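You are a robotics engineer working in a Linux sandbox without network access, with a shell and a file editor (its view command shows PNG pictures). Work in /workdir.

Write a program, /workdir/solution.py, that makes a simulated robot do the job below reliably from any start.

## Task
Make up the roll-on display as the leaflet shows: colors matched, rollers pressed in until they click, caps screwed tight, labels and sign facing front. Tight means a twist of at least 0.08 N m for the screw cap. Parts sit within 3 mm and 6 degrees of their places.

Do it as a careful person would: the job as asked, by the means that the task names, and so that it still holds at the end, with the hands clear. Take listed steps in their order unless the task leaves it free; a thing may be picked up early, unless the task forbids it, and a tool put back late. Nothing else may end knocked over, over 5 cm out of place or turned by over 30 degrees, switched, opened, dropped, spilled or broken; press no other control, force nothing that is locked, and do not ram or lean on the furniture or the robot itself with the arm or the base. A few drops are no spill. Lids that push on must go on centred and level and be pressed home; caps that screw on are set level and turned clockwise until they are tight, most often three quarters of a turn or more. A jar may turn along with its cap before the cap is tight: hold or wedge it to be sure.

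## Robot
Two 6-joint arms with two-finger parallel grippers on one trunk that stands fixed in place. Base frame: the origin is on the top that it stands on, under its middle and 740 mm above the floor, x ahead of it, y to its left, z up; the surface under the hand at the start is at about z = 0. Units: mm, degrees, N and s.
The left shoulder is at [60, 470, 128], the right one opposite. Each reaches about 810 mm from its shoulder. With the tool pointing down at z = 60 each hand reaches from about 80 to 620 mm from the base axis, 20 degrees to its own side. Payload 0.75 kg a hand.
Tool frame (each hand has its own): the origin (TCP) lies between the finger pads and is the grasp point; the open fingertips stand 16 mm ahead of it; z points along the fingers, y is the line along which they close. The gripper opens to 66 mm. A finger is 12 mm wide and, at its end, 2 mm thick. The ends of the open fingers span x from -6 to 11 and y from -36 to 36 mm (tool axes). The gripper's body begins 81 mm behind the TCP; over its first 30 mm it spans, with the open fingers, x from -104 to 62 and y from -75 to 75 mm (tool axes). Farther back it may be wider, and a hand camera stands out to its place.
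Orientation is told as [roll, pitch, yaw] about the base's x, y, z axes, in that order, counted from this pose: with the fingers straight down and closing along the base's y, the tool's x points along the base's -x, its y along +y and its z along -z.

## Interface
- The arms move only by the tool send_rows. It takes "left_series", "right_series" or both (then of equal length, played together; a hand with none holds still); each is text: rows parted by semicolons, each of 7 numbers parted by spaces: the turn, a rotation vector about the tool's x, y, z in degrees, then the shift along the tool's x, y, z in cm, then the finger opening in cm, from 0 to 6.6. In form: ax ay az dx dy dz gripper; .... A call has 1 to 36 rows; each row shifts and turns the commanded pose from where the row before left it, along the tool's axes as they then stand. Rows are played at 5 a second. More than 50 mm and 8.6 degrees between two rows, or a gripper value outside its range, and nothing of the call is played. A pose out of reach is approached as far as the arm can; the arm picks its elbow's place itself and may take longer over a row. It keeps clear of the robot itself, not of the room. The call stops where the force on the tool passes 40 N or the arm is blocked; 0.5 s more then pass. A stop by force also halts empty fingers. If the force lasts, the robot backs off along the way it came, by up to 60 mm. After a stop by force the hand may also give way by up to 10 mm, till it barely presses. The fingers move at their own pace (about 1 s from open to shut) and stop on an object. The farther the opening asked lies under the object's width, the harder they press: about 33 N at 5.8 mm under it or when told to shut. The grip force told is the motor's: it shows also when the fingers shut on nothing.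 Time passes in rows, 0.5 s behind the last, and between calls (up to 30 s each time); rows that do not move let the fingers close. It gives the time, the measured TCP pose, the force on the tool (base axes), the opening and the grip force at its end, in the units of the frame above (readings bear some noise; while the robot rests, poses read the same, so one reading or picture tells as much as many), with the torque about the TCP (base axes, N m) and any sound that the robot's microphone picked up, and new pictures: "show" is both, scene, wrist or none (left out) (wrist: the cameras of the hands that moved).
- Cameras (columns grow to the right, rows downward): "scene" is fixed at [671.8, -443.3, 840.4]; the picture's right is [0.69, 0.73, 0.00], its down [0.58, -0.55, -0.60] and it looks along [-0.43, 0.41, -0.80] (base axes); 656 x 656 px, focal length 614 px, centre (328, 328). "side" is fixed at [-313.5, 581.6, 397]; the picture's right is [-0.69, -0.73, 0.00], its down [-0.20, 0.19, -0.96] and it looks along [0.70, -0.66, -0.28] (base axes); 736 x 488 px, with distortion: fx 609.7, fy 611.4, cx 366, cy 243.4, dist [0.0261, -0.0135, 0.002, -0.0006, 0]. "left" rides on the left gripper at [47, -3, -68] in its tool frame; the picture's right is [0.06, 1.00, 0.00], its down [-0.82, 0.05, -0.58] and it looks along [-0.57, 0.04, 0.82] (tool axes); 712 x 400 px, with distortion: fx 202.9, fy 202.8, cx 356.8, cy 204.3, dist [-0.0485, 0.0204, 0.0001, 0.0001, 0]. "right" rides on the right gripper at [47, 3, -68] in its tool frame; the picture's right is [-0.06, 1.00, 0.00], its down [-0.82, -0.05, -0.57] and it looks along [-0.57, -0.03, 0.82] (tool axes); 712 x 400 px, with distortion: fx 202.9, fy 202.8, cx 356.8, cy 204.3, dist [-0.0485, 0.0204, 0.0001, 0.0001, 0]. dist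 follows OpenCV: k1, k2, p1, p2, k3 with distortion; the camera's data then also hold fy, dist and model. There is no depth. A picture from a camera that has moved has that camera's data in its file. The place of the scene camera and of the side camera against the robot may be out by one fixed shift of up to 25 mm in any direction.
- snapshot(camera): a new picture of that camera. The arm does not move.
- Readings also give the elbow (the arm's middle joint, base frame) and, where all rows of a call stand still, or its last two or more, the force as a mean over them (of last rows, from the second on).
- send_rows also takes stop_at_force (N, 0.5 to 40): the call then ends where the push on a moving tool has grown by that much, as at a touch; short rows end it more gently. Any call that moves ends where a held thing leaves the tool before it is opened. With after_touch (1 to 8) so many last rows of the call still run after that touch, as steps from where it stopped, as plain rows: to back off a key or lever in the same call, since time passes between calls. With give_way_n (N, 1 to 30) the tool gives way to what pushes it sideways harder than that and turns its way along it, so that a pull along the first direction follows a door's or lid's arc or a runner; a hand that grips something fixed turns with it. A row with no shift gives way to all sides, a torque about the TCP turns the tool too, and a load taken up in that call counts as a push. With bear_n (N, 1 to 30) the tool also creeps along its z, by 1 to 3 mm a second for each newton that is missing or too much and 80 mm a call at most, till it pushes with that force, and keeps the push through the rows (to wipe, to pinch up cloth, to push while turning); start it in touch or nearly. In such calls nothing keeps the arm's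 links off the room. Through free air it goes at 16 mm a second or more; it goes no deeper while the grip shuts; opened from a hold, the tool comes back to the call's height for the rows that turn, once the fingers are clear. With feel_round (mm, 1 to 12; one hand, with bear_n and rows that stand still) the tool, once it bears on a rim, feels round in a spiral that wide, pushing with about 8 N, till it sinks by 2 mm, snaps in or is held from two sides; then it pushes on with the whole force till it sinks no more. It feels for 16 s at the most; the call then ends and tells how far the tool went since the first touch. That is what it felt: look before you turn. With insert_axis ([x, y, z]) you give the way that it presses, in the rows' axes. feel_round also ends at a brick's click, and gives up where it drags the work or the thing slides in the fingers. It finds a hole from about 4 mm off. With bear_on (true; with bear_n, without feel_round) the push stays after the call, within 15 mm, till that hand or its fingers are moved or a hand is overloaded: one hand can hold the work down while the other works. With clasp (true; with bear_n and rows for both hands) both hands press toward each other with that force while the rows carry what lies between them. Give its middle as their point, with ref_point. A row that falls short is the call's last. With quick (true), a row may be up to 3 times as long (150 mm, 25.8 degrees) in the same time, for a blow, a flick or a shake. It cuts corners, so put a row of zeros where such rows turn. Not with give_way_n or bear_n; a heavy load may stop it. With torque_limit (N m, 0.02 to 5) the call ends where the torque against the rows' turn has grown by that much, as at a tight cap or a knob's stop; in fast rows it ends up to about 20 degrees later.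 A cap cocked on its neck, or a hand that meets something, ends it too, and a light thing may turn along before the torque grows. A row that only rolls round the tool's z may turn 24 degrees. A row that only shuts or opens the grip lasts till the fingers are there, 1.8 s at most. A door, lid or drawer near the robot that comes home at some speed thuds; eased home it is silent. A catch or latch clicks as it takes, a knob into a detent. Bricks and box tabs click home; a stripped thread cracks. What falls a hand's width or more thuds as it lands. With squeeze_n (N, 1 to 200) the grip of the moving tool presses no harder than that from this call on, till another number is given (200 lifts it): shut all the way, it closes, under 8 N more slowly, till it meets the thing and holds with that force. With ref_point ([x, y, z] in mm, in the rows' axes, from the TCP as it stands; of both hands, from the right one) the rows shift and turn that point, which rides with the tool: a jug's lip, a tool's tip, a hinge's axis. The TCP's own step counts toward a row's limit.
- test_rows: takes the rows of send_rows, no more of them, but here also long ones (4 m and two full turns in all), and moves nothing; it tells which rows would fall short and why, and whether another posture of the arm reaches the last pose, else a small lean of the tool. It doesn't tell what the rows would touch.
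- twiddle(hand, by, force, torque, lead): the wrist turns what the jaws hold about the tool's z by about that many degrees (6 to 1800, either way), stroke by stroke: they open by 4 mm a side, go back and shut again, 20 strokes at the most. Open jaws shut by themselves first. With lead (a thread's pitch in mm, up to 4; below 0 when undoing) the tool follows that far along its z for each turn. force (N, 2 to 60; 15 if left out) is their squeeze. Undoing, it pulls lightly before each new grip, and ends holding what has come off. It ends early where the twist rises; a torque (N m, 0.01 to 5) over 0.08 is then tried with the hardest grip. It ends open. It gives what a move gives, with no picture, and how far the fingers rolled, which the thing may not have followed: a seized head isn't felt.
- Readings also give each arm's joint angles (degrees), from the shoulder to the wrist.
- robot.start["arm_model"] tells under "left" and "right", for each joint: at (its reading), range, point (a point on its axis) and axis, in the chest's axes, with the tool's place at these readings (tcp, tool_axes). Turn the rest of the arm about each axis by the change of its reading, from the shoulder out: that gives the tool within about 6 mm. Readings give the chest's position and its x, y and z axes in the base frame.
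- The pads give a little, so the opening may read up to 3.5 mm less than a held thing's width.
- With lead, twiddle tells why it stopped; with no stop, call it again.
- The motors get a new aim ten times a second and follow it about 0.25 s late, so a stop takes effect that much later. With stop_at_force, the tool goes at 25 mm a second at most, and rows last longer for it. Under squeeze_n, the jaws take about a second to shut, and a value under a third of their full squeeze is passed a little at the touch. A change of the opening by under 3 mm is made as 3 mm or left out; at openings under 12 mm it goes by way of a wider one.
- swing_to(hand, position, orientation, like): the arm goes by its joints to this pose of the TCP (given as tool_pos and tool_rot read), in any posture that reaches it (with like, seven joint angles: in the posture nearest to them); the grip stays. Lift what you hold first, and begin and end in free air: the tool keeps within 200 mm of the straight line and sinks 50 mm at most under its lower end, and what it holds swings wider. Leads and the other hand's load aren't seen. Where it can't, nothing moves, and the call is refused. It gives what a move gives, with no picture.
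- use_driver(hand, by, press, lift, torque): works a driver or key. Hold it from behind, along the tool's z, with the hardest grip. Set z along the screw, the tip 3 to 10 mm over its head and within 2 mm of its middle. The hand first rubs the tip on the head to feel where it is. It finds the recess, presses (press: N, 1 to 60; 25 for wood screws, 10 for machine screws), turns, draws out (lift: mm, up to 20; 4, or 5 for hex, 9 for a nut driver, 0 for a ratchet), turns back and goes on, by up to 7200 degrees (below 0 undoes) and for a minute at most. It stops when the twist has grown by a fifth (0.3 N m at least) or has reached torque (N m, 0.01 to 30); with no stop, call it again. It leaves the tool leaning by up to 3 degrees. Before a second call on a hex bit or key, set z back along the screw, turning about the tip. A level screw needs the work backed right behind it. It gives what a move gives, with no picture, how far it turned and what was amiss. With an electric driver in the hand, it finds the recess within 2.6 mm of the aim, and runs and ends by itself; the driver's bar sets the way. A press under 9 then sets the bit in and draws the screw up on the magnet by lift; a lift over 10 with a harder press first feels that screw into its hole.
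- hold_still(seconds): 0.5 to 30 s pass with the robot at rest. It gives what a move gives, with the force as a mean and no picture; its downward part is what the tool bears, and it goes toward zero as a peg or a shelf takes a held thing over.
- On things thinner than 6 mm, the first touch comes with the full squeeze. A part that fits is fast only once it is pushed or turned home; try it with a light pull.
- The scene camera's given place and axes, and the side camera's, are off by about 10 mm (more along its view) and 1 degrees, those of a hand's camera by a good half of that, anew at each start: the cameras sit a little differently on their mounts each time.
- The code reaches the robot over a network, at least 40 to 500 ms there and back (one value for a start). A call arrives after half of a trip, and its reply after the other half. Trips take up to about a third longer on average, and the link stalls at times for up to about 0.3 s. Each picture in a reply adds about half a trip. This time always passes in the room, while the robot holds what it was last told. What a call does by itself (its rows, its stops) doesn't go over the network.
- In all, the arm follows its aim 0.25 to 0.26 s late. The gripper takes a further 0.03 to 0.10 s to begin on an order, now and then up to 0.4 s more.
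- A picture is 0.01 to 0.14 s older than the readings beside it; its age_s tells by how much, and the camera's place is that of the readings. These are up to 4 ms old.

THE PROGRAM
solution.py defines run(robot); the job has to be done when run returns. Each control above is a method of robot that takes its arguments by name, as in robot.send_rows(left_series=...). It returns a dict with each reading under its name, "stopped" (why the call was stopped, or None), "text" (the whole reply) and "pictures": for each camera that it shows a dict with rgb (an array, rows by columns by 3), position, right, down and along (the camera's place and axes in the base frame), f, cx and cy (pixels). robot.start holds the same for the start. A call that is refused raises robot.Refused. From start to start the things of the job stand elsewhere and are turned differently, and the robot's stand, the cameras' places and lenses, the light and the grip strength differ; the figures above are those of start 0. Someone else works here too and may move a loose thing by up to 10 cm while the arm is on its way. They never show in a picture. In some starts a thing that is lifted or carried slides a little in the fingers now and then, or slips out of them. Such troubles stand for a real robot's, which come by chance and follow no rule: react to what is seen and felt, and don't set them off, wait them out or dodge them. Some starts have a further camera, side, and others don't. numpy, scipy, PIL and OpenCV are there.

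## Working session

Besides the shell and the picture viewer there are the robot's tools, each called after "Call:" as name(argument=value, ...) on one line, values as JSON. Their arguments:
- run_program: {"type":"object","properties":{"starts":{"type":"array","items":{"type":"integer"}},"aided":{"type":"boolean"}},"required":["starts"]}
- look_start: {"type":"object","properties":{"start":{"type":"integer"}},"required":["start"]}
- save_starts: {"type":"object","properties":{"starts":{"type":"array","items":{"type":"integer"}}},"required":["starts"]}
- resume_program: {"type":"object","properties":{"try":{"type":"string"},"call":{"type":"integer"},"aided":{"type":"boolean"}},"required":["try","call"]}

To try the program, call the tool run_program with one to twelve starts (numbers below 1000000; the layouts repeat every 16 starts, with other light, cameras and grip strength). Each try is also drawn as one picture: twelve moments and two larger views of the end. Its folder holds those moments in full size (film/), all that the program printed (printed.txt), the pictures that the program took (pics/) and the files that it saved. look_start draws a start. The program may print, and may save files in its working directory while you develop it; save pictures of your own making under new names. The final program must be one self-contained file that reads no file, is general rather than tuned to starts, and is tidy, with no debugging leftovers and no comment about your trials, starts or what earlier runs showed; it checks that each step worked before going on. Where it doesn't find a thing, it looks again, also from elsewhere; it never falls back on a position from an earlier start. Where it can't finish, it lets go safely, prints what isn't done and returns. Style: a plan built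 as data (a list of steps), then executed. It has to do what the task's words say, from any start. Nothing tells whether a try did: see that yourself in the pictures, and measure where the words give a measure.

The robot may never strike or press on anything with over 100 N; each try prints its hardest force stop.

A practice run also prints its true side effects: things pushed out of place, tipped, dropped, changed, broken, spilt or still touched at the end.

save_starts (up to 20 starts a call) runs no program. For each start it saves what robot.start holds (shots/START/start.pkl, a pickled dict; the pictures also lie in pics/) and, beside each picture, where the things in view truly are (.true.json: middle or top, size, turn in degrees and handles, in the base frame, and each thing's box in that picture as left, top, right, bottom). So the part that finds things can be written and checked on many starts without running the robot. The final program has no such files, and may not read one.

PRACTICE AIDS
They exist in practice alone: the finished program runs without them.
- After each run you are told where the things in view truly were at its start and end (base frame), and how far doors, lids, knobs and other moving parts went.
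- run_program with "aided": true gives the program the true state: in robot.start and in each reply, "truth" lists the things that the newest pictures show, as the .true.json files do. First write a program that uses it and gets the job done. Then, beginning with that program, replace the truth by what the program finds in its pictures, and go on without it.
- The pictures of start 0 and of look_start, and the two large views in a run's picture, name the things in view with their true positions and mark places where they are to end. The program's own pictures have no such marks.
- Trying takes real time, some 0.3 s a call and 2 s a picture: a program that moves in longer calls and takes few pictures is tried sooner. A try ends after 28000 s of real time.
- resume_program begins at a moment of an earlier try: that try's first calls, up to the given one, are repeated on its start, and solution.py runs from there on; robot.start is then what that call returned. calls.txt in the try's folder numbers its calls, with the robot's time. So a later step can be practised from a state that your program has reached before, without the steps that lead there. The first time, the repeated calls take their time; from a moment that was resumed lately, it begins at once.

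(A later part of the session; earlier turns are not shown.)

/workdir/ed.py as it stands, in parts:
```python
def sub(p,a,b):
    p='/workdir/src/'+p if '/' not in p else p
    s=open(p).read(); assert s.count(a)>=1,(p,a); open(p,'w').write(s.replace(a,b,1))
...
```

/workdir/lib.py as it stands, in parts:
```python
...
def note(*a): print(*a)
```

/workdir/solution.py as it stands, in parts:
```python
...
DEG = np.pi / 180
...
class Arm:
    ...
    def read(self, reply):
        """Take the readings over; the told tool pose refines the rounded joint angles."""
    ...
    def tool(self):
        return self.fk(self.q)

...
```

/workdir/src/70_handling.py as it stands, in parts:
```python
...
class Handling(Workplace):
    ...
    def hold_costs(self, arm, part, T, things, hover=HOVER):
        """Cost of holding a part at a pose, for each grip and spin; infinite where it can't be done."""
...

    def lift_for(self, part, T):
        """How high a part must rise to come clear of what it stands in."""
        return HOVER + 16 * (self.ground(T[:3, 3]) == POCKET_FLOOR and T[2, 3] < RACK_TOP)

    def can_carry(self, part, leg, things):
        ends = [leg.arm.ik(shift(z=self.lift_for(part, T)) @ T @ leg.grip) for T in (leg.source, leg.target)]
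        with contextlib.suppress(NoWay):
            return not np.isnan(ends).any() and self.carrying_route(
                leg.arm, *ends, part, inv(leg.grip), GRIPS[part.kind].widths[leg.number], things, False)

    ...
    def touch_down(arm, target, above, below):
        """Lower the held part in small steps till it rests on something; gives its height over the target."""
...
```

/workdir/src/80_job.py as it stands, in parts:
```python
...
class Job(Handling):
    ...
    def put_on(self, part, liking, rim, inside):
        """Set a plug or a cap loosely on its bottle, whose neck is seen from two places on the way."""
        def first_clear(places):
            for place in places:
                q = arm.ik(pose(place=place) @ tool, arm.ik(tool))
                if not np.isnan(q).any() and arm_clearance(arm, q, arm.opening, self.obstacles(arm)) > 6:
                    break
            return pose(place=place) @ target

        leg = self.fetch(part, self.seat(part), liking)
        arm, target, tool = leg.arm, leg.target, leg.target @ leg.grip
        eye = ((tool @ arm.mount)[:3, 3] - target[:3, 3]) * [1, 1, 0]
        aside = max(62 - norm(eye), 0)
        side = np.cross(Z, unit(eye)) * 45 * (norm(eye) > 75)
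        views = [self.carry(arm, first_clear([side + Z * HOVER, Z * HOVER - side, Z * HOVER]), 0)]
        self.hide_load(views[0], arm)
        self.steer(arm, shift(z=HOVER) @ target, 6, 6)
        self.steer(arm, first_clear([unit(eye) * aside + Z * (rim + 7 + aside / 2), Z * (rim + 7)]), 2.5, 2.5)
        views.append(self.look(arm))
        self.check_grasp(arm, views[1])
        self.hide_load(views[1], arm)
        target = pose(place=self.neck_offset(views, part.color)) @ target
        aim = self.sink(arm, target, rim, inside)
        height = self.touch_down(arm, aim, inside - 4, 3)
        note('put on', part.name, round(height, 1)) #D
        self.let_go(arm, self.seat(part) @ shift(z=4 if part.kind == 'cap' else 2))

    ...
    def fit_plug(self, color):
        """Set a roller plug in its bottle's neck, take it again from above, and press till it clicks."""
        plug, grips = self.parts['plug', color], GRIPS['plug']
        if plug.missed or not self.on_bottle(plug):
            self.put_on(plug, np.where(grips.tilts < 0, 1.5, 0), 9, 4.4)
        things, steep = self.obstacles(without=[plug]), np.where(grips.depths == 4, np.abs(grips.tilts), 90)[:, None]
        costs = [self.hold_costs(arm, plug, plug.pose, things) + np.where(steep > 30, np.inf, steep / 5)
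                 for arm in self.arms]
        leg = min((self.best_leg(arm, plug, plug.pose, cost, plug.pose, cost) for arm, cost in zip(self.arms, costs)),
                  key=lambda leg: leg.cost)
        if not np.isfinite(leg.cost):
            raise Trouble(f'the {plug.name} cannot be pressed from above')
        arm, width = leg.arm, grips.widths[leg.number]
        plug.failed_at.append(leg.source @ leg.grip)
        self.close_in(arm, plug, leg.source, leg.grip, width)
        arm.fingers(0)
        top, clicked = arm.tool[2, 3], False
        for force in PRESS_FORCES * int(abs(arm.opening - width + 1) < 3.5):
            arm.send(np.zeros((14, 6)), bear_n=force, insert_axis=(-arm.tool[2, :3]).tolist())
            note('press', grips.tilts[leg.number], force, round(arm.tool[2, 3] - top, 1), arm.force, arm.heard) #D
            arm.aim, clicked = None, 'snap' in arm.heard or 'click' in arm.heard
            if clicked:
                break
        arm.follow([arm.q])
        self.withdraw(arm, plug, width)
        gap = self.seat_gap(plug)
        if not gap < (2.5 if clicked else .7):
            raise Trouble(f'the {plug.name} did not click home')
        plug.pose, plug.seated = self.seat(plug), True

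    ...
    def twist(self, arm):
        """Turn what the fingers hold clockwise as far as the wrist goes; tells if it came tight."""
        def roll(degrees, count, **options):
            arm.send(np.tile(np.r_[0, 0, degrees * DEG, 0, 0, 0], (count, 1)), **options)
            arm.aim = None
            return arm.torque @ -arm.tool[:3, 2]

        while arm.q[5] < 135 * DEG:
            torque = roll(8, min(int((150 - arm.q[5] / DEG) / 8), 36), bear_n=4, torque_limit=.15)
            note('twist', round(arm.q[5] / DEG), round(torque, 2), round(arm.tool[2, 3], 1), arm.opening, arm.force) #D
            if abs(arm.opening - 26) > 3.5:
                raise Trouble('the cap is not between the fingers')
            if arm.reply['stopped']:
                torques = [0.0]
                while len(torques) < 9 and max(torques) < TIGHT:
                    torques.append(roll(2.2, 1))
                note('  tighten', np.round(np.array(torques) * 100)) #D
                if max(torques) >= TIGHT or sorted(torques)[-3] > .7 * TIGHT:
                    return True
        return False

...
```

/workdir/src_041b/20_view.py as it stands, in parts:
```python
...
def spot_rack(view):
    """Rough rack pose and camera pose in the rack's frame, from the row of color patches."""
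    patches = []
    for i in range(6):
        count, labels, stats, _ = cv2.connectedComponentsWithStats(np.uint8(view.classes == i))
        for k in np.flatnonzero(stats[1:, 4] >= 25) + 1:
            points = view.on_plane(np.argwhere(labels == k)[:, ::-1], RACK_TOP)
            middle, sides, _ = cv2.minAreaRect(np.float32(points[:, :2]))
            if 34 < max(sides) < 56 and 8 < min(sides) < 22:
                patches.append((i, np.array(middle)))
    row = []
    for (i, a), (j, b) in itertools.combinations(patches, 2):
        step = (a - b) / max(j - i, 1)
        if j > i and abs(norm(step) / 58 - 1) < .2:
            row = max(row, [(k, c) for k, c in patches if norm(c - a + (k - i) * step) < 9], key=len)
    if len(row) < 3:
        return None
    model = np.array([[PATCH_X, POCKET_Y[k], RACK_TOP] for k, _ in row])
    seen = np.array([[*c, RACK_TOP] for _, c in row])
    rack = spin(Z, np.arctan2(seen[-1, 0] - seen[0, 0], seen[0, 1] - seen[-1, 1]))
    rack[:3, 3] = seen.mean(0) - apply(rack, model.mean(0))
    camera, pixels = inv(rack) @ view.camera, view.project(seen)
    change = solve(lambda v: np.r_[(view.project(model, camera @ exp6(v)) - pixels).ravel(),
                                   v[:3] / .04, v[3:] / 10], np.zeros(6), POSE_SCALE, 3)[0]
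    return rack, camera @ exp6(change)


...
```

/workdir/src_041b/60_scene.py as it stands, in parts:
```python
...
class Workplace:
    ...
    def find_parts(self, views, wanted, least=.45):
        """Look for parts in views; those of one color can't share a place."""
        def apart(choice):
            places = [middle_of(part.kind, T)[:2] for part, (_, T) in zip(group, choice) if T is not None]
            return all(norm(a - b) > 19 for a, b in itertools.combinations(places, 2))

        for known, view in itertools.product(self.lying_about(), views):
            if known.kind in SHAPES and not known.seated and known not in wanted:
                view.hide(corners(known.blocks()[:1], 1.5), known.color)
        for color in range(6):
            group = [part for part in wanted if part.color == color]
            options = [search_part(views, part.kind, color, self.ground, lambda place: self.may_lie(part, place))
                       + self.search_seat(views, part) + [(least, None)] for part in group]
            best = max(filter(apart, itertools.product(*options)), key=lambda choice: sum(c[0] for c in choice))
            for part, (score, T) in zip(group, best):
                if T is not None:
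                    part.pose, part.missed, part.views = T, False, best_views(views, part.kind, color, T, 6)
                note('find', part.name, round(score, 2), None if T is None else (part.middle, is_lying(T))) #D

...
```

```bash
cd /workdir && cat > p1.py <<'EOF'
from ed import *
import re
sub('20_view.py', "count, labels, stats, _ = cv2.connectedComponentsWithStats(np.uint8(view.classes == i))", "_, labels, stats, _ = cv2.connectedComponentsWithStats(np.uint8(view.classes == i))")
s=open('src/70_handling.py').read().replace('self.lift_for(part, ','self.lift_for(').replace('def lift_for(self, part, T)','def lift_for(self, T)'); open('src/70_handling.py','w').write(s)
sub('70_handling.py', """        first = {arm: self.hold_costs(arm, part, part.pose, things, self.lift_for(part.pose))
                 for arm in self.arms}
""", """        first = {arm: self.hold_costs(arm, part, part.pose, things, self.lift_for(part.pose)) for arm in self.arms}
""")
sub('60_scene.py', "for part, (score, T) in zip(group, best):", "for part, (_, T) in zip(group, best):")
sub('60_scene.py', "note('find', part.name, round(score, 2),", "note('find', part.name, round(_, 2),")
sub('80_job.py', """        height = self.touch_down(arm, aim, inside - 4, 3)
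        note('put on', part.name, round(height, 1)) #D
""", """        self.touch_down(arm, aim, inside - 4, 3)
        note('put on', part.name) #D
""")
sub('80_job.py', """        top, clicked = arm.tool[2, 3], False
""", """        top = arm.tool[2, 3] #D
        clicked = False
""")
sub('80_job.py', """            torque = roll(8, min(int((150 - arm.q[5] / DEG) / 8), 36), bear_n=4, torque_limit=.15)
            note('twist', round(arm.q[5] / DEG), round(torque, 2), """, """            roll(8, min(int((150 - arm.q[5] / DEG) / 8), 36), bear_n=4, torque_limit=.15)
            note('twist', round(arm.q[5] / DEG), arm.torque, """)
EOF
python3 p1.py && python3 build.py && python3 t2.py; awk 'length>120' solution.py; sed -n 345,505p solution.py
```

```text
unused ['run']
faces unused ['eye']
unsure unused ['eye']
covers unused ['eye']
undefined set()


# ---------------------------------------------------------------------------- calibration

# The rack's frame: on the table under the middle of the row of pockets, x to the rear.
RACK_TOP, RACK_FRONT, RACK_BACK, RACK_HALF = 30.0, -36.3, 58.0, 176.0
POCKET_Y = (2.5 - np.arange(6)) * 58.0
PATCH_X, SLOT_X = -27.0, 44.3
POCKET_FLOOR, POCKET_HALF, SLOT_FLOOR, STRIP_TOP = 8.0, 16.0, 8.0, 12.0
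FLOORS = (0.0, POCKET_FLOOR, STRIP_TOP, RACK_TOP)
HOLE, NAME, BODY = 10, 11, 12


def rack_edges():
    """Color patches, pockets, slot, name labels and body: edge, outward, kind, side it faces."""
    edges = []

    def rectangle(middle, a, b, counts, kind, facing=None):
        for (u, v), n in zip(((a, b), (b, a)), counts):
            for s in (1, -1):
                edges.append((middle + s * u - v, middle + s * u + v, n, s * unit(u), kind,
                              -s * unit(u) if facing is None else facing))

    for i, y in enumerate(POCKET_Y):
        rectangle(np.array([PATCH_X, y, RACK_TOP]), 7 * X, 22 * Y, (8, 4), i, Z)
        rectangle(np.array([0, y, RACK_TOP]), 17.1 * X, 17.1 * Y, (4, 4), HOLE)
        rectangle(np.array([RACK_FRONT, y, 15.75]), 7.95 * Z, 24 * Y, (4, 2), NAME, -X)
    rectangle(np.array([SLOT_X, 0, RACK_TOP]), 4.4 * X, 57.1 * Y, (10, 2), HOLE)
    for z, side in ((RACK_TOP, -1), (0, 1)):
        for x, out in ((RACK_BACK, X), (RACK_FRONT, -X)):
            edges.append(((x, -RACK_HALF, z), (x, RACK_HALF, z), 30, out, BODY, side * out))
        for s, (a, b, n) in itertools.product((1, -1), ((RACK_FRONT, -20, 3), (20, RACK_BACK, 6))):
            edges.append(((a, s * RACK_HALF, z), (b, s * RACK_HALF, z), n, s * Y, BODY, side * s * Y))
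    return edge_points(edges)


RACK_EDGES = rack_edges()


def finger_edges(opening):
    """The straight outline edges of both fingers, in the tool's frame."""
    lines = (((8.42, 2.28, 16), (15.58, 17.40, -19), 14, (1, .3, 1)),
             ((-2.2, 0.02, 15), (-24.8, 6.41, -48), 14, (0, -1, 0)),
             ((8, -.1, 16.64), (-1.3, -.1, 16.64), 5, (0, -1, 1)))
    return edge_points([(np.add(a, Y * opening / 2) * m, np.add(b, Y * opening / 2) * m, n, out * m)
                        for m in np.array([[1, 1, 1], [1, -1, 1]]) for a, b, n, out in lines])


def measure_fingers(view, reach):
    """Points of the fingers' edges, with the pixels where they are found and the normals there."""
    points, along, outward = finger_edges(view.opening)
    pixels, normals, _ = view.normals(points, along, outward, view.arm.mount)
    found, strength = view.find_edges(pixels, normals, reach, 1)
    inner, outer = view.colors_at(found - 2.5 * normals), view.colors_at(found + 2.5 * normals)
    good = (inner.max(1) < 85) & (np.ptp(inner, axis=1) < 25) & (outer.max(1) > 115) & (strength > 12)
    return points[good], found[good], normals[good]


def measure_rack(view, camera, reach):
    """Points of the rack's edges, with the pixels where they are found and the normals there."""
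    points, along, outward, kind, facing = RACK_EDGES
    pixels, normals, width = view.normals(points, along, outward, camera)
    to_eye = camera[:3, 3] - points
    found, strength = view.find_edges(pixels, normals, reach, np.where((kind < 6) | (kind == NAME), -1, 1))
    inner, outer = view.colors_at(found - 2.5 * normals), view.colors_at(found + 2.5 * normals)

    def brown(c):
        return (c[:, 0] > c[:, 2] * 1.15 + 3) & (c[:, 0] > c[:, 1] * 1.12) & (c[:, 0] < 170)

    good = np.select(
        [kind == HOLE, kind == NAME, kind == BODY],
        [brown(outer) & (outer[:, 0] > 45) & (inner[:, 0] < .7 * outer[:, 0]),
         brown(outer) & (inner[:, 2] > np.maximum(60, .6 * inner[:, 0])) & (width > .5),
         brown(inner) & (outer[:, 0] > 1.3 * inner[:, 0]) & (outer[:, 0] > 1.2 * outer[:, 2])
         & (outer[:, 0] < 1.4 * outer[:, 1])],
        brown(outer) & (view.classes_at(found - 2.5 * normals) == kind))
    good &= (view.inside(pixels, 6) & (view.classes_at(found) != HIDDEN) & (dot(to_eye, facing) > 0)
             & (-to_eye @ camera[:3, 2] > 30) & (width > .35) & (strength > 3))
    return points[good], found[good], normals[good]


def spot_rack(view):
    """Rough rack pose and camera pose in the rack's frame, from the row of color patches."""
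    patches = []
    for i in range(6):
        _, labels, stats, _ = cv2.connectedComponentsWithStats(np.uint8(view.classes == i))
        for k in np.flatnonzero(stats[1:, 4] >= 25) + 1:
            points = view.on_plane(np.argwhere(labels == k)[:, ::-1], RACK_TOP)
            middle, sides, _ = cv2.minAreaRect(np.float32(points[:, :2]))
            if 34 < max(sides) < 56 and 8 < min(sides) < 22:
                patches.append((i, np.array(middle)))
    row = []
    for (i, a), (j, b) in itertools.combinations(patches, 2):
        step = (a - b) / max(j - i, 1)
        if j > i and abs(norm(step) / 58 - 1) < .2:
            row = max(row, [(k, c) for k, c in patches if norm(c - a + (k - i) * step) < 9], key=len)
    if len(row) < 3:
        return None
    model = np.array([[PATCH_X, POCKET_Y[k], RACK_TOP] for k, _ in row])
    seen = np.array([[*c, RACK_TOP] for _, c in row])
    rack = spin(Z, np.arctan2(seen[-1, 0] - seen[0, 0], seen[0, 1] - seen[-1, 1]))
    rack[:3, 3] = seen.mean(0) - apply(rack, model.mean(0))
    camera, pixels = inv(rack) @ view.camera, view.project(seen)
    change = solve(lambda v: np.r_[(view.project(model, camera @ exp6(v)) - pixels).ravel(),
                                   v[:3] / .04, v[3:] / 10], np.zeros(6), POSE_SCALE, 3)[0]
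    return rack, camera @ exp6(change)


def camera_from_rack(view, camera, reaches):
    """Camera pose in the rack's frame from the rack's edges, with the root of its weight."""
    for reach in reaches:
        points, found, normals = measure_rack(view, camera, reach)
        if len(points) < 40:
            return None
        change, errors, information = solve(
            lambda v: np.r_[dot(view.project(points, camera @ exp6(v)) - found, normals),
                            v[:3] / .05, v[3:] / 10], np.zeros(6), POSE_SCALE, .3, 2)
        camera = camera @ exp6(change)
    if len(points) < 100 or np.median(np.abs(errors)) > .35:
        return None
    spread = np.linalg.inv(information) * .3 ** 2 + np.diag([.05 * DEG] * 3 + [.15] * 3) ** 2
    return camera, np.linalg.cholesky(np.linalg.inv(spread)).T


def fit_mount(arm, views):
    """First guess of the camera's place on the hand, from the fingers alone."""
    for reach in (24, 14, 8, 4):
        seen = [(view, *measure_fingers(view, reach)) for view in views]
        change = solve(
            lambda v: np.concatenate([dot(view.project(p, arm.nominal_mount @ exp6(v)) - found, n)
                                      for view, p, found, n in seen] + [v[:3] / .005, v[3:] / 4]),
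            log6(inv(arm.nominal_mount) @ arm.mount), POSE_SCALE, 1, 2)[0]
        arm.mount = arm.nominal_mount @ exp6(change)


def calibrate(arms, rack, sightings, finger_views):
    """Fit the rack's pose, and each arm's camera mount and joint offsets, to what was seen."""
    fingers = [(view, *measure_fingers(view, 3)) for view in finger_views]
    spread = np.array([.02] * 3 + [6] * 3 + [.03] * 6)

    def misfit(v):
        rack, out = standing(*v[:3]), []
        for arm, p in zip(arms, v[3:].reshape(-1, 12)):
            mount = arm.nominal_mount @ exp6(p[:6])
            own = [s for s in sightings if s[0].arm is arm]
            if own:
                q, cameras, weights = map(np.array, zip(*[(s[0].q, *s[1:]) for s in own]))
                errors = log6(inv(rack @ cameras) @ link_frames(arm.shoulder, q + p[6:])[:, 6] @ mount)
                out.append((weights @ errors[..., None]).ravel())
            out += [dot(view.project(points, mount) - found, normals) / .4
                    for view, points, found, normals in fingers if view.arm is arm]
            out.append(p / spread)
        return np.concatenate(out)

    start = np.concatenate([[*rack[:2, 3], yaw_of(rack)]]
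                           + [np.r_[log6(inv(a.nominal_mount) @ a.mount), a.offsets] for a in arms])
    best = solve(misfit, start, np.r_[1, 1, .01, np.tile(np.r_[POSE_SCALE, [.01] * 6], len(arms))], rounds=12)[0]
    for arm, p in zip(arms, best[3:].reshape(-1, 12)):
        arm.mount, arm.offsets = arm.nominal_mount @ exp6(p[:6]), p[6:]
    return standing(*best[:3])
```

Call:
run_program(starts=[74,76,77,95,1008,2003,3001,4002,5013,60004,70007,800014])

```text
start 74: the program ran to its end; ended at 1931 s after 1131 calls; force stops 0; side effects: none; picture: runs/045_start74/film.png
truly, at the start (base frame, mm): lavender oil bottle middle [416.0, 400.0, 38.0], turned -111.0 degrees; rose oil bottle middle [148.0, -22.0, 38.0], turned -158.0 degrees; orange oil bottle middle [100.0, 146.0, 38.0], turned 156.0 degrees; lemon oil bottle middle [151.0, 291.0, 38.0], turned 79.0 degrees; mint oil bottle middle [282.0, 250.0, 38.0], turned 93.0 degrees; juniper oil bottle middle [215.0, 420.0, 38.0], turned 75.0 degrees; wooden sign middle [464.0, -355.0, 76.0], turned -84.0 degrees; roller plug middle [459.0, 184.0, 9.0], turned -29.0 degrees; screw cap middle [366.0, -396.0, 17.0], turned -118.0 degrees; roller plug middle [277.0, 90.0, 9.0], turned 140.0 degrees; screw cap middle [250.0, -467.0, 17.0], turned -89.0 degrees; roller plug middle [114.0, -168.0, 9.0], turned -36.0 degrees; screw cap middle [207.0, -242.0, 14.0], turned -111.0 degrees; roller plug middle [287.0, 201.0, 9.0], turned 135.0 degrees; screw cap middle [284.0, -386.0, 17.0], turned -81.0 degrees; roller plug middle [141.0, 43.0, 9.0], turned -81.0 degrees
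truly, at the end (base frame, mm): lavender oil bottle middle [350.0, 115.0, 46.0], turned -92.0 degrees; rose oil bottle middle [350.0, 57.0, 46.0], turned -92.0 degrees; orange oil bottle middle [350.0, -1.0, 46.0], turned -93.0 degrees; lemon oil bottle middle [350.0, -59.0, 46.0], turned -92.0 degrees; mint oil bottle middle [350.0, -117.0, 46.0], turned -90.0 degrees; juniper oil bottle middle [350.0, -175.0, 46.0], turned -93.0 degrees; wooden sign middle [395.0, -29.0, 78.0], turned -90.0 degrees; screw cap middle [350.0, 115.0, 90.0], turned 44.0 degrees; roller plug middle [350.0, 57.0, 89.0], turned 154.0 degrees; screw cap middle [350.0, 57.0, 90.0], turned 28.0 degrees; roller plug middle [350.0, -1.0, 89.0], turned -144.0 degrees; screw cap middle [350.0, -1.0, 90.0], turned -18.0 degrees; roller plug middle [350.0, -59.0, 89.0], turned 144.0 degrees; screw cap middle [350.0, -59.0, 90.0], turned 142.0 degrees; roller plug middle [350.0, -117.0, 89.0], turned 149.0 degrees; screw cap middle [350.0, -117.0, 90.0], turned 76.0 degrees
The display is made up.

start 76: the program ran to its end; ended at 2089 s after 1227 calls; force stops 0; side effects: none; picture: runs/045_start76/film.png
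truly, at the start (base frame, mm): lavender oil bottle middle [204.0, 365.0, 38.0], turned -112.0 degrees; rose oil bottle middle [441.0, 210.0, 38.0], turned -92.0 degrees; orange oil bottle middle [511.0, 253.0, 38.0], turned -8.0 degrees; lemon oil bottle middle [368.0, 368.0, 38.0], turned 45.0 degrees; mint oil bottle middle [279.0, 479.0, 38.0], turned -180.0 degrees; juniper oil bottle middle [345.0, 458.0, 38.0], turned -2.0 degrees; wooden sign middle [453.0, -320.0, 76.0], turned -91.0 degrees; roller plug middle [328.0, 33.0, 9.0], turned 158.0 degrees; screw cap middle [325.0, -366.0, 17.0], turned -83.0 degrees; roller plug middle [378.0, 162.0, 9.0], turned -130.0 degrees; screw cap middle [185.0, -423.0, 17.0], turned -65.0 degrees; roller plug middle [304.0, -213.0, 9.0], turned -177.0 degrees; screw cap middle [186.0, -256.0, 14.0], turned -47.0 degrees; roller plug middle [324.0, 220.0, 9.0], turned -136.0 degrees; screw cap middle [268.0, -319.0, 17.0], turned -74.0 degrees; roller plug middle [565.0, 170.0, 9.0], turned 45.0 degrees
truly, at the end (base frame, mm): lavender oil bottle middle [400.0, 115.0, 46.0], turned -92.0 degrees; rose oil bottle middle [400.0, 57.0, 46.0], turned -92.0 degrees; orange oil bottle middle [400.0, -1.0, 46.0], turned -92.0 degrees; lemon oil bottle middle [400.0, -59.0, 46.0], turned -92.0 degrees; mint oil bottle middle [400.0, -117.0, 46.0], turned -92.0 degrees; juniper oil bottle middle [400.0, -175.0, 46.0], turned -92.0 degrees; wooden sign middle [445.0, -30.0, 78.0], turned -90.0 degrees; roller plug middle [400.0, 115.0, 89.0], turned 143.0 degrees; screw cap middle [400.0, 115.0, 90.0], turned 65.0 degrees; roller plug middle [400.0, 57.0, 89.0], turned 180.0 degrees; screw cap middle [400.0, 57.0, 90.0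], turned -67.0 degrees; screw cap middle [400.0, -1.0, 90.0], turned -17.0 degrees; roller plug middle [400.0, -59.0, 89.0], turned 148.0 degrees; screw cap middle [400.0, -59.0, 90.0], turned 120.0 degrees; screw cap middle [400.0, -117.0, 90.0], turned -31.0 degrees; roller plug middle [400.0, -175.0, 89.0], turned -131.0 degrees
Could not stand the juniper bottle in its pocket at this try: the right arm was stopped: stopped in row 9 (right hand): the held thing left the tool; the commanded pose is now the measured one
The display is made up.

start 77: the program ran to its end; ended at 1871 s after 1115 calls; force stops 0; side effects: none; picture: runs/045_start77/film.png
truly, at the start (base frame, mm): lavender oil bottle middle [506.0, 294.0, 38.0], turned 30.0 degrees; rose oil bottle middle [190.0, 347.0, 38.0], turned 12.0 degrees; orange oil bottle middle [400.0, 211.0, 38.0], turned 51.0 degrees; lemon oil bottle middle [340.0, -37.0, 38.0], turned 35.0 degrees; mint oil bottle middle [482.0, 76.0, 38.0], turned 64.0 degrees; juniper oil bottle middle [158.0, 154.0, 38.0], turned -167.0 degrees; wooden sign middle [489.0, -419.0, 76.0], turned -76.0 degrees; roller plug middle [170.0, 24.0, 9.0], turned 21.0 degrees; screw cap middle [467.0, -317.0, 14.0], turned 45.0 degrees; roller plug middle [273.0, 109.0, 9.0], turned -163.0 degrees; screw cap middle [227.0, -424.0, 17.0], turned -77.0 degrees; roller plug middle [251.0, 171.0, 9.0], turned 66.0 degrees; screw cap middle [195.0, -332.0, 14.0], turned -92.0 degrees; roller plug middle [514.0, -67.0, 9.0], turned 19.0 degrees; screw cap middle [409.0, -423.0, 14.0], turned -55.0 degrees; roller plug middle [196.0, -236.0, 9.0], turned 165.0 degrees
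truly, at the end (base frame, mm): lavender oil bottle middle [400.0, 65.0, 46.0], turned -93.0 degrees; rose oil bottle middle [400.0, 7.0, 46.0], turned -93.0 degrees; orange oil bottle middle [400.0, -51.0, 46.0], turned -92.0 degrees; lemon oil bottle middle [400.0, -109.0, 46.0], turned -91.0 degrees; mint oil bottle middle [400.0, -167.0, 46.0], turned -91.0 degrees; juniper oil bottle middle [400.0, -225.0, 46.0], turned -91.0 degrees; wooden sign middle [445.0, -79.0, 78.0], turned -90.0 degrees; roller plug middle [400.0, 65.0, 89.0], turned 120.0 degrees; screw cap middle [400.0, 65.0, 90.0], turned -101.0 degrees; roller plug middle [400.0, 7.0, 89.0], turned 137.0 degrees; screw cap middle [400.0, 7.0, 90.0], turned -5.0 degrees; roller plug middle [400.0, -51.0, 89.0], turned 179.0 degrees; screw cap middle [400.0, -51.0, 90.0], turned -17.0 degrees; roller plug middle [400.0, -109.0, 89.0], turned -160.0 degrees; screw cap middle [400.0, -109.0, 90.0], turned -21.0 degrees; roller plug middle [400.0, -167.0, 89.0], turned -145.0 degrees
Could not screw on the lavender cap at this try: the lavender cap has left its place
The display is made up.

start 95: the program ran to its end; ended at 2226 s after 1288 calls; force stops 0; side effects: none; picture: runs/045_start95/film.png
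truly, at the start (base frame, mm): lavender oil bottle middle [190.0, 84.0, 38.0], turned 55.0 degrees; rose oil bottle middle [336.0, 390.0, 38.0], turned 93.0 degrees; orange oil bottle middle [456.0, 123.0, 38.0], turned -35.0 degrees; lemon oil bottle middle [78.0, 210.0, 38.0], turned 18.0 degrees; mint oil bottle middle [243.0, 211.0, 38.0], turned 178.0 degrees; juniper oil bottle middle [466.0, 264.0, 38.0], turned -118.0 degrees; wooden sign middle [458.0, -245.0, 76.0], turned -86.0 degrees; roller plug middle [196.0, 22.0, 9.0], turned 124.0 degrees; screw cap middle [366.0, -273.0, 17.0], turned -63.0 degrees; roller plug middle [124.0, -147.0, 9.0], turned -97.0 degrees; screw cap middle [353.0, -437.0, 17.0], turned -128.0 degrees; roller plug middle [308.0, 208.0, 9.0], turned -4.0 degrees; screw cap middle [203.0, -295.0, 17.0], turned -105.0 degrees; roller plug middle [225.0, -158.0, 9.0], turned -158.0 degrees; screw cap middle [283.0, -405.0, 14.0], turned -7.0 degrees; roller plug middle [161.0, 264.0, 9.0], turned 137.0 degrees
truly, at the end (base frame, mm): lavender oil bottle middle [350.0, 115.0, 46.0], turned -92.0 degrees; rose oil bottle middle [350.0, 57.0, 46.0], turned -93.0 degrees; orange oil bottle middle [350.0, -1.0, 46.0], turned -93.0 degrees; lemon oil bottle middle [350.0, -59.0, 46.0], turned -91.0 degrees; mint oil bottle middle [350.0, -117.0, 46.0], turned -91.0 degrees; juniper oil bottle middle [350.0, -175.0, 46.0], turned -90.0 degrees; wooden sign middle [395.0, -30.0, 78.0], turned -90.0 degrees; roller plug middle [350.0, 115.0, 89.0], turned 142.0 degrees; screw cap middle [350.0, 115.0, 90.0], turned 174.0 degrees; roller plug middle [350.0, 57.0, 89.0], turned -58.0 degrees; screw cap middle [350.0, 57.0, 90.0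], turned 124.0 degrees; roller plug middle [350.0, -1.0, 89.0], turned 140.0 degrees; screw cap middle [350.0, -1.0, 90.0], turned 178.0 degrees; roller plug middle [350.0, -59.0, 89.0], turned -85.0 degrees; screw cap middle [350.0, -59.0, 90.0], turned 14.0 degrees; roller plug middle [350.0, -117.0, 89.0], turned 168.0 degrees
Could not press in the orange roller at this try: the orange plug has left its place
Could not press in the mint roller at this try: the left arm falls short
Could not press in the juniper roller at this try: the juniper plug has left its place
The display is made up.

start 1008: the program ran to its end; ended at 2147 s after 1199 calls; force stops 0; side effects: none; picture: runs/045_start1008/film.png
truly, at the start (base frame, mm): lavender oil bottle middle [389.0, 362.0, 38.0], turned -126.0 degrees; rose oil bottle middle [455.0, 13.0, 38.0], turned -28.0 degrees; orange oil bottle middle [214.0, 190.0, 38.0], turned 60.0 degrees; lemon oil bottle middle [252.0, 262.0, 38.0], turned 94.0 degrees; mint oil bottle middle [318.0, 281.0, 38.0], turned -136.0 degrees; juniper oil bottle middle [498.0, 329.0, 38.0], turned 65.0 degrees; wooden sign middle [431.0, -367.0, 76.0], turned -83.0 degrees; roller plug middle [92.0, -247.0, 9.0], turned 52.0 degrees; screw cap middle [344.0, -364.0, 17.0], turned -128.0 degrees; roller plug middle [279.0, -177.0, 9.0], turned -29.0 degrees; screw cap middle [142.0, -363.0, 17.0], turned -100.0 degrees; roller plug middle [388.0, 196.0, 9.0], turned -7.0 degrees; screw cap middle [249.0, -263.0, 17.0], turned -86.0 degrees; roller plug middle [463.0, 144.0, 9.0], turned -138.0 degrees; screw cap middle [307.0, -447.0, 17.0], turned -125.0 degrees; roller plug middle [457.0, -81.0, 9.0], turned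 33.0 degrees
truly, at the end (base frame, mm): lavender oil bottle middle [350.0, 116.0, 46.0], turned -90.0 degrees; rose oil bottle middle [350.0, 57.0, 46.0], turned -91.0 degrees; orange oil bottle middle [350.0, -1.0, 46.0], turned -92.0 degrees; lemon oil bottle middle [350.0, -58.0, 46.0], turned -90.0 degrees; mint oil bottle middle [350.0, -117.0, 46.0], turned -93.0 degrees; juniper oil bottle middle [350.0, -175.0, 46.0], turned -90.0 degrees; wooden sign middle [395.0, -30.0, 78.0], turned -90.0 degrees; roller plug middle [350.0, 116.0, 89.0], turned -158.0 degrees; screw cap middle [350.0, 116.0, 90.0], turned 158.0 degrees; roller plug middle [350.0, 57.0, 89.0], turned -159.0 degrees; screw cap middle [350.0, 57.0, 90.0], turned -41.0 degrees; roller plug middle [350.0, -1.0, 89.0], turned 148.0 degrees; screw cap middle [350.0, -1.0, 90.0], turned 167.0 degrees; roller plug middle [350.0, -58.0, 89.0], turned 155.0 degrees; screw cap middle [350.0, -58.0, 90.0], turned 109.0 degrees; roller plug middle [350.0, -117.0, 89.0], turned 159.0 degrees
Could not screw on the lemon cap at this try: the lemon cap has left its place
The display is made up.

start 2003: the program ran to its end; ended at 2355 s after 1343 calls; force stops 0; side effects: none; picture: runs/045_start2003/film.png
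truly, at the start (base frame, mm): lavender oil bottle middle [137.0, 2.0, 38.0], turned 15.0 degrees; rose oil bottle middle [483.0, 165.0, 38.0], turned -24.0 degrees; orange oil bottle middle [428.0, 215.0, 38.0], turned -106.0 degrees; lemon oil bottle middle [493.0, 97.0, 38.0], turned -73.0 degrees; mint oil bottle middle [139.0, 137.0, 38.0], turned -99.0 degrees; juniper oil bottle middle [95.0, 229.0, 38.0], turned -100.0 degrees; wooden sign middle [451.0, -340.0, 76.0], turned -94.0 degrees; roller plug middle [162.0, -76.0, 9.0], turned -64.0 degrees; screw cap middle [327.0, -303.0, 17.0], turned -91.0 degrees; roller plug middle [562.0, -331.0, 9.0], turned 1.0 degrees; screw cap middle [210.0, -483.0, 14.0], turned 71.0 degrees; roller plug middle [495.0, -2.0, 9.0], turned -46.0 degrees; screw cap middle [206.0, -246.0, 14.0], turned 46.0 degrees; roller plug middle [331.0, -138.0, 9.0], turned 4.0 degrees; screw cap middle [386.0, -508.0, 17.0], turned -58.0 degrees; roller plug middle [427.0, 136.0, 9.0], turned 58.0 degrees
truly, at the end (base frame, mm): lavender oil bottle middle [400.0, 65.0, 46.0], turned -92.0 degrees; rose oil bottle middle [400.0, 7.0, 46.0], turned -92.0 degrees; orange oil bottle middle [400.0, -51.0, 46.0], turned -92.0 degrees; lemon oil bottle middle [400.0, -108.0, 46.0], turned -90.0 degrees; mint oil bottle middle [400.0, -167.0, 46.0], turned -90.0 degrees; juniper oil bottle middle [400.0, -225.0, 46.0], turned -91.0 degrees; wooden sign middle [445.0, -80.0, 78.0], turned -90.0 degrees; roller plug middle [400.0, 65.0, 89.0], turned 127.0 degrees; screw cap middle [400.0, 65.0, 90.0], turned 177.0 degrees; roller plug middle [400.0, 7.0, 89.0], turned -102.0 degrees; screw cap middle [400.0, 7.0, 90.0], turned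 28.0 degrees; roller plug middle [400.0, -51.0, 89.0], turned 153.0 degrees; screw cap middle [400.0, -51.0, 90.0], turned 11.0 degrees; roller plug middle [400.0, -108.0, 89.0], turned -162.0 degrees; screw cap middle [400.0, -108.0, 90.0], turned 167.0 degrees; roller plug middle [400.0, -167.0, 89.0], turned -74.0 degrees
Could not stand the rose bottle in its pocket at this try: the left arm was stopped: stopped in row 9 (left hand): the held thing left the tool; the commanded pose is now the measured one
Could not press in the rose roller at this try: the rose plug has left its place
The display is made up.

start 3001: the program ran to its end; ended at 2136 s after 1255 calls; force stops 0; side effects: none; picture: runs/045_start3001/film.png
truly, at the start (base frame, mm): lavender oil bottle middle [368.0, 170.0, 38.0], turned 71.0 degrees; rose oil bottle middle [531.0, 153.0, 38.0], turned -140.0 degrees; orange oil bottle middle [275.0, 135.0, 38.0], turned 63.0 degrees; lemon oil bottle middle [498.0, 297.0, 38.0], turned -148.0 degrees; mint oil bottle middle [460.0, 424.0, 38.0], turned -20.0 degrees; juniper oil bottle middle [301.0, 271.0, 38.0], turned 112.0 degrees; wooden sign middle [524.0, -414.0, 76.0], turned -65.0 degrees; roller plug middle [202.0, 185.0, 9.0], turned 148.0 degrees; screw cap middle [247.0, -269.0, 17.0], turned -85.0 degrees; roller plug middle [396.0, 62.0, 22.0], turned 177.0 degrees; screw cap middle [218.0, -466.0, 17.0], turned -103.0 degrees; roller plug middle [476.0, 21.0, 9.0], turned 47.0 degrees; screw cap middle [309.0, -297.0, 14.0], turned 23.0 degrees; roller plug middle [340.0, -150.0, 9.0], turned -87.0 degrees; screw cap middle [414.0, -398.0, 14.0], turned 101.0 degrees; roller plug middle [183.0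, -159.0, 9.0], turned 32.0 degrees
truly, at the end (base frame, mm): lavender oil bottle middle [400.0, 65.0, 46.0], turned -93.0 degrees; rose oil bottle middle [400.0, 7.0, 46.0], turned -92.0 degrees; orange oil bottle middle [400.0, -51.0, 46.0], turned -93.0 degrees; lemon oil bottle middle [400.0, -108.0, 46.0], turned -90.0 degrees; mint oil bottle middle [400.0, -167.0, 46.0], turned -91.0 degrees; juniper oil bottle middle [400.0, -225.0, 46.0], turned -92.0 degrees; wooden sign middle [445.0, -79.0, 78.0], turned -90.0 degrees; roller plug middle [400.0, 65.0, 89.0], turned 125.0 degrees; screw cap middle [400.0, 65.0, 90.0], turned -118.0 degrees; roller plug middle [400.0, 7.0, 89.0], turned -79.0 degrees; screw cap middle [400.0, 7.0, 90.0], turned -76.0 degrees; screw cap middle [400.0, -51.0, 90.0], turned -18.0 degrees; roller plug middle [400.0, -108.0, 89.0], turned -159.0 degrees; screw cap middle [400.0, -108.0, 90.0], turned -16.0 degrees; roller plug middle [400.0, -167.0, 89.0], turned -155.0 degrees; screw cap middle [400.0, -167.0, 90.0], turned 92.0 degrees
The display is made up.

start 4002: the program ran to its end; ended at 2188 s after 1189 calls; force stops 0; side effects: none; picture: runs/045_start4002/film.png
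truly, at the start (base frame, mm): lavender oil bottle middle [283.0, 273.0, 38.0], turned 107.0 degrees; rose oil bottle middle [96.0, 13.0, 38.0], turned -15.0 degrees; orange oil bottle middle [453.0, 391.0, 38.0], turned -5.0 degrees; lemon oil bottle middle [204.0, 216.0, 38.0], turned 102.0 degrees; mint oil bottle middle [220.0, 340.0, 38.0], turned 48.0 degrees; juniper oil bottle middle [245.0, 401.0, 38.0], turned -84.0 degrees; wooden sign middle [423.0, -364.0, 76.0], turned -79.0 degrees; roller plug middle [112.0, -96.0, 9.0], turned -37.0 degrees; screw cap middle [340.0, -379.0, 17.0], turned -97.0 degrees; roller plug middle [383.0, -468.0, 9.0], turned -34.0 degrees; screw cap middle [220.0, -452.0, 17.0], turned -99.0 degrees; roller plug middle [443.0, -32.0, 9.0], turned -41.0 degrees; screw cap middle [112.0, -241.0, 17.0], turned -100.0 degrees; roller plug middle [425.0, 212.0, 9.0], turned 154.0 degrees; screw cap middle [271.0, -467.0, 17.0], turned -67.0 degrees; roller plug middle [160.0, -56.0, 9.0], turned 105.0 degrees
truly, at the end (base frame, mm): lavender oil bottle middle [350.0, 115.0, 46.0], turned -93.0 degrees; rose oil bottle middle [350.0, 57.0, 46.0], turned -91.0 degrees; orange oil bottle middle [350.0, -1.0, 46.0], turned -93.0 degrees; lemon oil bottle middle [350.0, -58.0, 46.0], turned -90.0 degrees; mint oil bottle middle [350.0, -116.0, 46.0], turned -90.0 degrees; juniper oil bottle middle [350.0, -175.0, 46.0], turned -91.0 degrees; wooden sign middle [395.0, -31.0, 78.0], turned -90.0 degrees; roller plug middle [350.0, 115.0, 89.0], turned 143.0 degrees; screw cap middle [350.0, 115.0, 90.0], turned 157.0 degrees; roller plug middle [350.0, 57.0, 89.0], turned 143.0 degrees; screw cap middle [350.0, 57.0, 90.0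], turned 5.0 degrees; roller plug middle [350.0, -1.0, 89.0], turned -176.0 degrees; screw cap middle [350.0, -1.0, 90.0], turned -58.0 degrees; roller plug middle [350.0, -58.0, 89.0], turned 146.0 degrees; screw cap middle [350.0, -58.0, 90.0], turned -167.0 degrees; roller plug middle [350.0, -116.0, 89.0], turned -151.0 degrees
The display is made up.

start 5013: the program ran to its end; ended at 1898 s after 1209 calls; force stops 0; side effects: none; picture: runs/045_start5013/film.png
truly, at the start (base frame, mm): lavender oil bottle middle [204.0, 78.0, 38.0], turned -11.0 degrees; rose oil bottle middle [203.0, 228.0, 38.0], turned 74.0 degrees; orange oil bottle middle [428.0, 121.0, 38.0], turned -172.0 degrees; lemon oil bottle middle [492.0, 171.0, 38.0], turned -51.0 degrees; mint oil bottle middle [408.0, 229.0, 38.0], turned -115.0 degrees; juniper oil bottle middle [188.0, 171.0, 38.0], turned -7.0 degrees; wooden sign middle [442.0, -399.0, 76.0], turned -115.0 degrees; roller plug middle [296.0, 245.0, 9.0], turned 155.0 degrees; screw cap middle [232.0, -387.0, 17.0], turned -84.0 degrees; roller plug middle [495.0, -227.0, 9.0], turned -176.0 degrees; screw cap middle [196.0, -439.0, 14.0], turned -72.0 degrees; roller plug middle [326.0, -193.0, 9.0], turned -47.0 degrees; screw cap middle [205.0, -267.0, 17.0], turned -72.0 degrees; roller plug middle [334.0, 91.0, 9.0], turned 164.0 degrees; screw cap middle [373.0, -499.0, 17.0], turned -84.0 degrees; roller plug middle [159.0, -316.0, 9.0], turned 152.0 degrees
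truly, at the end (base frame, mm): lavender oil bottle middle [400.0, 65.0, 46.0], turned -93.0 degrees; rose oil bottle middle [400.0, 7.0, 46.0], turned -92.0 degrees; orange oil bottle middle [400.0, -51.0, 46.0], turned -92.0 degrees; lemon oil bottle middle [400.0, -108.0, 46.0], turned -90.0 degrees; mint oil bottle middle [399.0, -167.0, 46.0], turned -90.0 degrees; juniper oil bottle middle [400.0, -225.0, 46.0], turned -92.0 degrees; wooden sign middle [445.0, -79.0, 78.0], turned -90.0 degrees; roller plug middle [400.0, 65.0, 89.0], turned 142.0 degrees; screw cap middle [400.0, 65.0, 90.0], turned -12.0 degrees; roller plug middle [400.0, 7.0, 89.0], turned -179.0 degrees; screw cap middle [400.0, 7.0, 90.0], turned -35.0 degrees; roller plug middle [400.0, -51.0, 89.0], turned -158.0 degrees; screw cap middle [400.0, -51.0, 90.0], turned 17.0 degrees; roller plug middle [400.0, -108.0, 89.0], turned 155.0 degrees; screw cap middle [400.0, -108.0, 90.0], turned -81.0 degrees; screw cap middle [399.0, -167.0, 90.0], turned 94.0 degrees
The display is made up.

start 60004: the program ran to its end; ended at 2151 s after 1269 calls; force stops 0; side effects: none; picture: runs/045_start60004/film.png
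truly, at the start (base frame, mm): lavender oil bottle middle [315.0, 280.0, 38.0], turned 109.0 degrees; rose oil bottle middle [98.0, -91.0, 38.0], turned 149.0 degrees; orange oil bottle middle [388.0, -105.0, 38.0], turned 3.0 degrees; lemon oil bottle middle [161.0, 305.0, 38.0], turned -116.0 degrees; mint oil bottle middle [147.0, 226.0, 38.0], turned -155.0 degrees; juniper oil bottle middle [237.0, 321.0, 38.0], turned 92.0 degrees; wooden sign middle [359.0, -338.0, 76.0], turned -129.0 degrees; roller plug middle [248.0, -122.0, 9.0], turned 84.0 degrees; screw cap middle [381.0, -448.0, 17.0], turned -109.0 degrees; roller plug middle [246.0, -69.0, 9.0], turned -135.0 degrees; screw cap middle [212.0, -527.0, 17.0], turned -116.0 degrees; roller plug middle [191.0, 143.0, 9.0], turned -140.0 degrees; screw cap middle [157.0, -342.0, 14.0], turned 155.0 degrees; roller plug middle [31.0, 248.0, 9.0], turned 7.0 degrees; screw cap middle [304.0, -502.0, 17.0], turned -124.0 degrees; roller plug middle [90.0, 62.0, 9.0], turned 26.0 degrees
truly, at the end (base frame, mm): lavender oil bottle middle [300.0, 65.0, 46.0], turned -92.0 degrees; rose oil bottle middle [300.0, 7.0, 46.0], turned -91.0 degrees; orange oil bottle middle [300.0, -51.0, 46.0], turned -93.0 degrees; lemon oil bottle middle [300.0, -108.0, 46.0], turned -90.0 degrees; mint oil bottle middle [300.0, -167.0, 46.0], turned -92.0 degrees; juniper oil bottle middle [300.0, -225.0, 46.0], turned -90.0 degrees; wooden sign middle [345.0, -79.0, 78.0], turned -90.0 degrees; roller plug middle [300.0, 65.0, 89.0], turned 122.0 degrees; screw cap middle [300.0, 65.0, 90.0], turned -37.0 degrees; roller plug middle [300.0, 7.0, 89.0], turned -23.0 degrees; screw cap middle [300.0, 7.0, 90.0],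 turned 32.0 degrees; roller plug middle [300.0, -51.0, 89.0], turned 155.0 degrees; screw cap middle [300.0, -51.0, 90.0], turned 152.0 degrees; roller plug middle [300.0, -108.0, 89.0], turned 156.0 degrees; screw cap middle [300.0, -108.0, 90.0], turned 60.0 degrees; roller plug middle [300.0, -167.0, 89.0], turned -153.0 degrees
Could not stand the juniper bottle in its pocket at this try: something nearby has been moved
Could not stand the juniper bottle in its pocket at this try: the left arm was stopped: stopped in row 6 (left hand): the held thing left the tool; the commanded pose is now the measured one
The display is made up.

start 70007: the program ran to its end; ended at 2179 s after 1219 calls; force stops 0; side effects: none; picture: runs/045_start70007/film.png
truly, at the start (base frame, mm): lavender oil bottle middle [330.0, -80.0, 38.0], turned 103.0 degrees; rose oil bottle middle [471.0, 169.0, 38.0], turned -56.0 degrees; orange oil bottle middle [549.0, 172.0, 38.0], turned 124.0 degrees; lemon oil bottle middle [528.0, 40.0, 38.0], turned 18.0 degrees; mint oil bottle middle [337.0, 19.0, 38.0], turned 53.0 degrees; juniper oil bottle middle [227.0, 340.0, 38.0], turned 102.0 degrees; wooden sign middle [487.0, -402.0, 76.0], turned -73.0 degrees; roller plug middle [192.0, -22.0, 9.0], turned 167.0 degrees; screw cap middle [345.0, -401.0, 17.0], turned -76.0 degrees; roller plug middle [323.0, -226.0, 9.0], turned 167.0 degrees; screw cap middle [197.0, -450.0, 17.0], turned -73.0 degrees; roller plug middle [496.0, -14.0, 9.0], turned -57.0 degrees; screw cap middle [308.0, -310.0, 14.0], turned 59.0 degrees; roller plug middle [325.0, 198.0, 9.0], turned -145.0 degrees; screw cap middle [268.0, -501.0, 14.0], turned -64.0 degrees; roller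 plug middle [333.0, -132.0, 9.0], turned -178.0 degrees
truly, at the end (base frame, mm): lavender oil bottle middle [400.0, 65.0, 46.0], turned -91.0 degrees; rose oil bottle middle [401.0, 7.0, 46.0], turned -90.0 degrees; orange oil bottle middle [400.0, -51.0, 46.0], turned -93.0 degrees; lemon oil bottle middle [400.0, -109.0, 46.0], turned -91.0 degrees; mint oil bottle middle [400.0, -167.0, 46.0], turned -92.0 degrees; juniper oil bottle middle [400.0, -225.0, 46.0], turned -92.0 degrees; wooden sign middle [445.0, -80.0, 78.0], turned -90.0 degrees; roller plug middle [400.0, 65.0, 89.0], turned 145.0 degrees; screw cap middle [400.0, 65.0, 90.0], turned 50.0 degrees; roller plug middle [401.0, 7.0, 89.0], turned -140.0 degrees; screw cap middle [401.0, 7.0, 90.0], turned -102.0 degrees; roller plug middle [400.0, -51.0, 89.0], turned -123.0 degrees; screw cap middle [400.0, -51.0, 90.0], turned -24.0 degrees; roller plug middle [400.0, -109.0, 89.0], turned 164.0 degrees; screw cap middle [400.0, -109.0, 90.0], turned 13.0 degrees; roller plug middle [400.0, -167.0, 89.0], turned -153.0 degrees
The display is made up.

start 800014: the program ran to its end; ended at 2481 s after 1340 calls; force stops 0; side effects: none; picture: runs/045_start800014/film.png
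truly, at the start (base frame, mm): lavender oil bottle middle [326.0, 238.0, 38.0], turned 74.0 degrees; rose oil bottle middle [311.0, 326.0, 38.0], turned -36.0 degrees; orange oil bottle middle [392.0, 230.0, 38.0], turned 75.0 degrees; lemon oil bottle middle [524.0, 177.0, 38.0], turned 34.0 degrees; mint oil bottle middle [524.0, 362.0, 38.0], turned 32.0 degrees; juniper oil bottle middle [501.0, 57.0, 38.0], turned -33.0 degrees; wooden sign middle [514.0, -385.0, 76.0], turned -101.0 degrees; roller plug middle [441.0, -273.0, 9.0], turned -74.0 degrees; screw cap middle [433.0, -407.0, 17.0], turned -88.0 degrees; roller plug middle [165.0, -137.0, 9.0], turned 148.0 degrees; screw cap middle [220.0, -450.0, 14.0], turned -145.0 degrees; roller plug middle [479.0, -32.0, 9.0], turned 89.0 degrees; screw cap middle [382.0, -391.0, 14.0], turned 153.0 degrees; roller plug middle [329.0, 4.0, 9.0], turned 19.0 degrees; screw cap middle [422.0, -520.0, 17.0], turned -118.0 degrees; roller plug middle [476.0, -90.0, 9.0], turned -43.0 degrees
truly, at the end (base frame, mm): lavender oil bottle middle [400.0, 65.0, 46.0], turned -93.0 degrees; rose oil bottle middle [400.0, 7.0, 46.0], turned -92.0 degrees; orange oil bottle middle [400.0, -51.0, 46.0], turned -93.0 degrees; lemon oil bottle middle [400.0, -109.0, 46.0], turned -93.0 degrees; mint oil bottle middle [400.0, -166.0, 46.0], turned -91.0 degrees; juniper oil bottle middle [400.0, -225.0, 46.0], turned -93.0 degrees; wooden sign middle [445.0, -79.0, 78.0], turned -90.0 degrees; screw cap middle [400.0, 65.0, 90.0], turned 164.0 degrees; roller plug middle [400.0, 7.0, 89.0], turned -148.0 degrees; screw cap middle [400.0, 7.0, 90.0], turned -17.0 degrees; roller plug middle [400.0, -51.0, 89.0], turned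 -164.0 degrees; screw cap middle [400.0, -51.0, 90.0], turned -17.0 degrees; roller plug middle [400.0, -109.0, 89.0], turned -177.0 degrees; screw cap middle [400.0, -109.0, 90.0], turned 15.0 degrees; roller plug middle [400.0, -166.0, 89.0], turned -115.0 degrees; screw cap middle [400.0, -166.0, 90.0], turned 90.0 degrees
Could not stand the lavender bottle in its pocket at this try: the lavender bottle has left its place
Could not stand the mint bottle in its pocket at this try: the mint bottle slipped out of the fingers
Could not press in the lavender roller at this try: the lavender plug has left its place
The display is made up.
```

```bash
cd /workdir; ls runs/045_start74/ runs/045_start74/film | head -40; ls runs/045_start74/pics | sort -n | tail -8; grep -h "tighten" runs/044_*/out.txt | sed 's/.*\[//; s/\]//' | awk '{m=0; for(i=1;i<=NF;i++) if($i+0>m) m=$i+0; print m}' | sort -n | uniq -c
```

```text
runs/045_start74/:
calls.txt
film
film.png
pics
printed.txt
solution.py

runs/045_start74/film:
00_0s.png
01_47s.png
02_106s.png
03_190s.png
04_294s.png
05_456s.png
06_700s.png
07_910s.png
08_1126s.png
09_1322s.png
10_1632s.png
11_1931s.png
1164_left.json
1164_left.png
1166_right.json
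1166_right.png
1188_right.json
1188_right.png
1191_left.json
1191_left.png
      1 19
      2 20
      8 21
      4 22
      3 23
      5 24
      4 25
      5 26
      8 27
      5 28
      4 29
      5 30
      3 31
      4 32
      4 34
      1 35
      2 36
      1 38
      1 39
      1 40
      1 47
```

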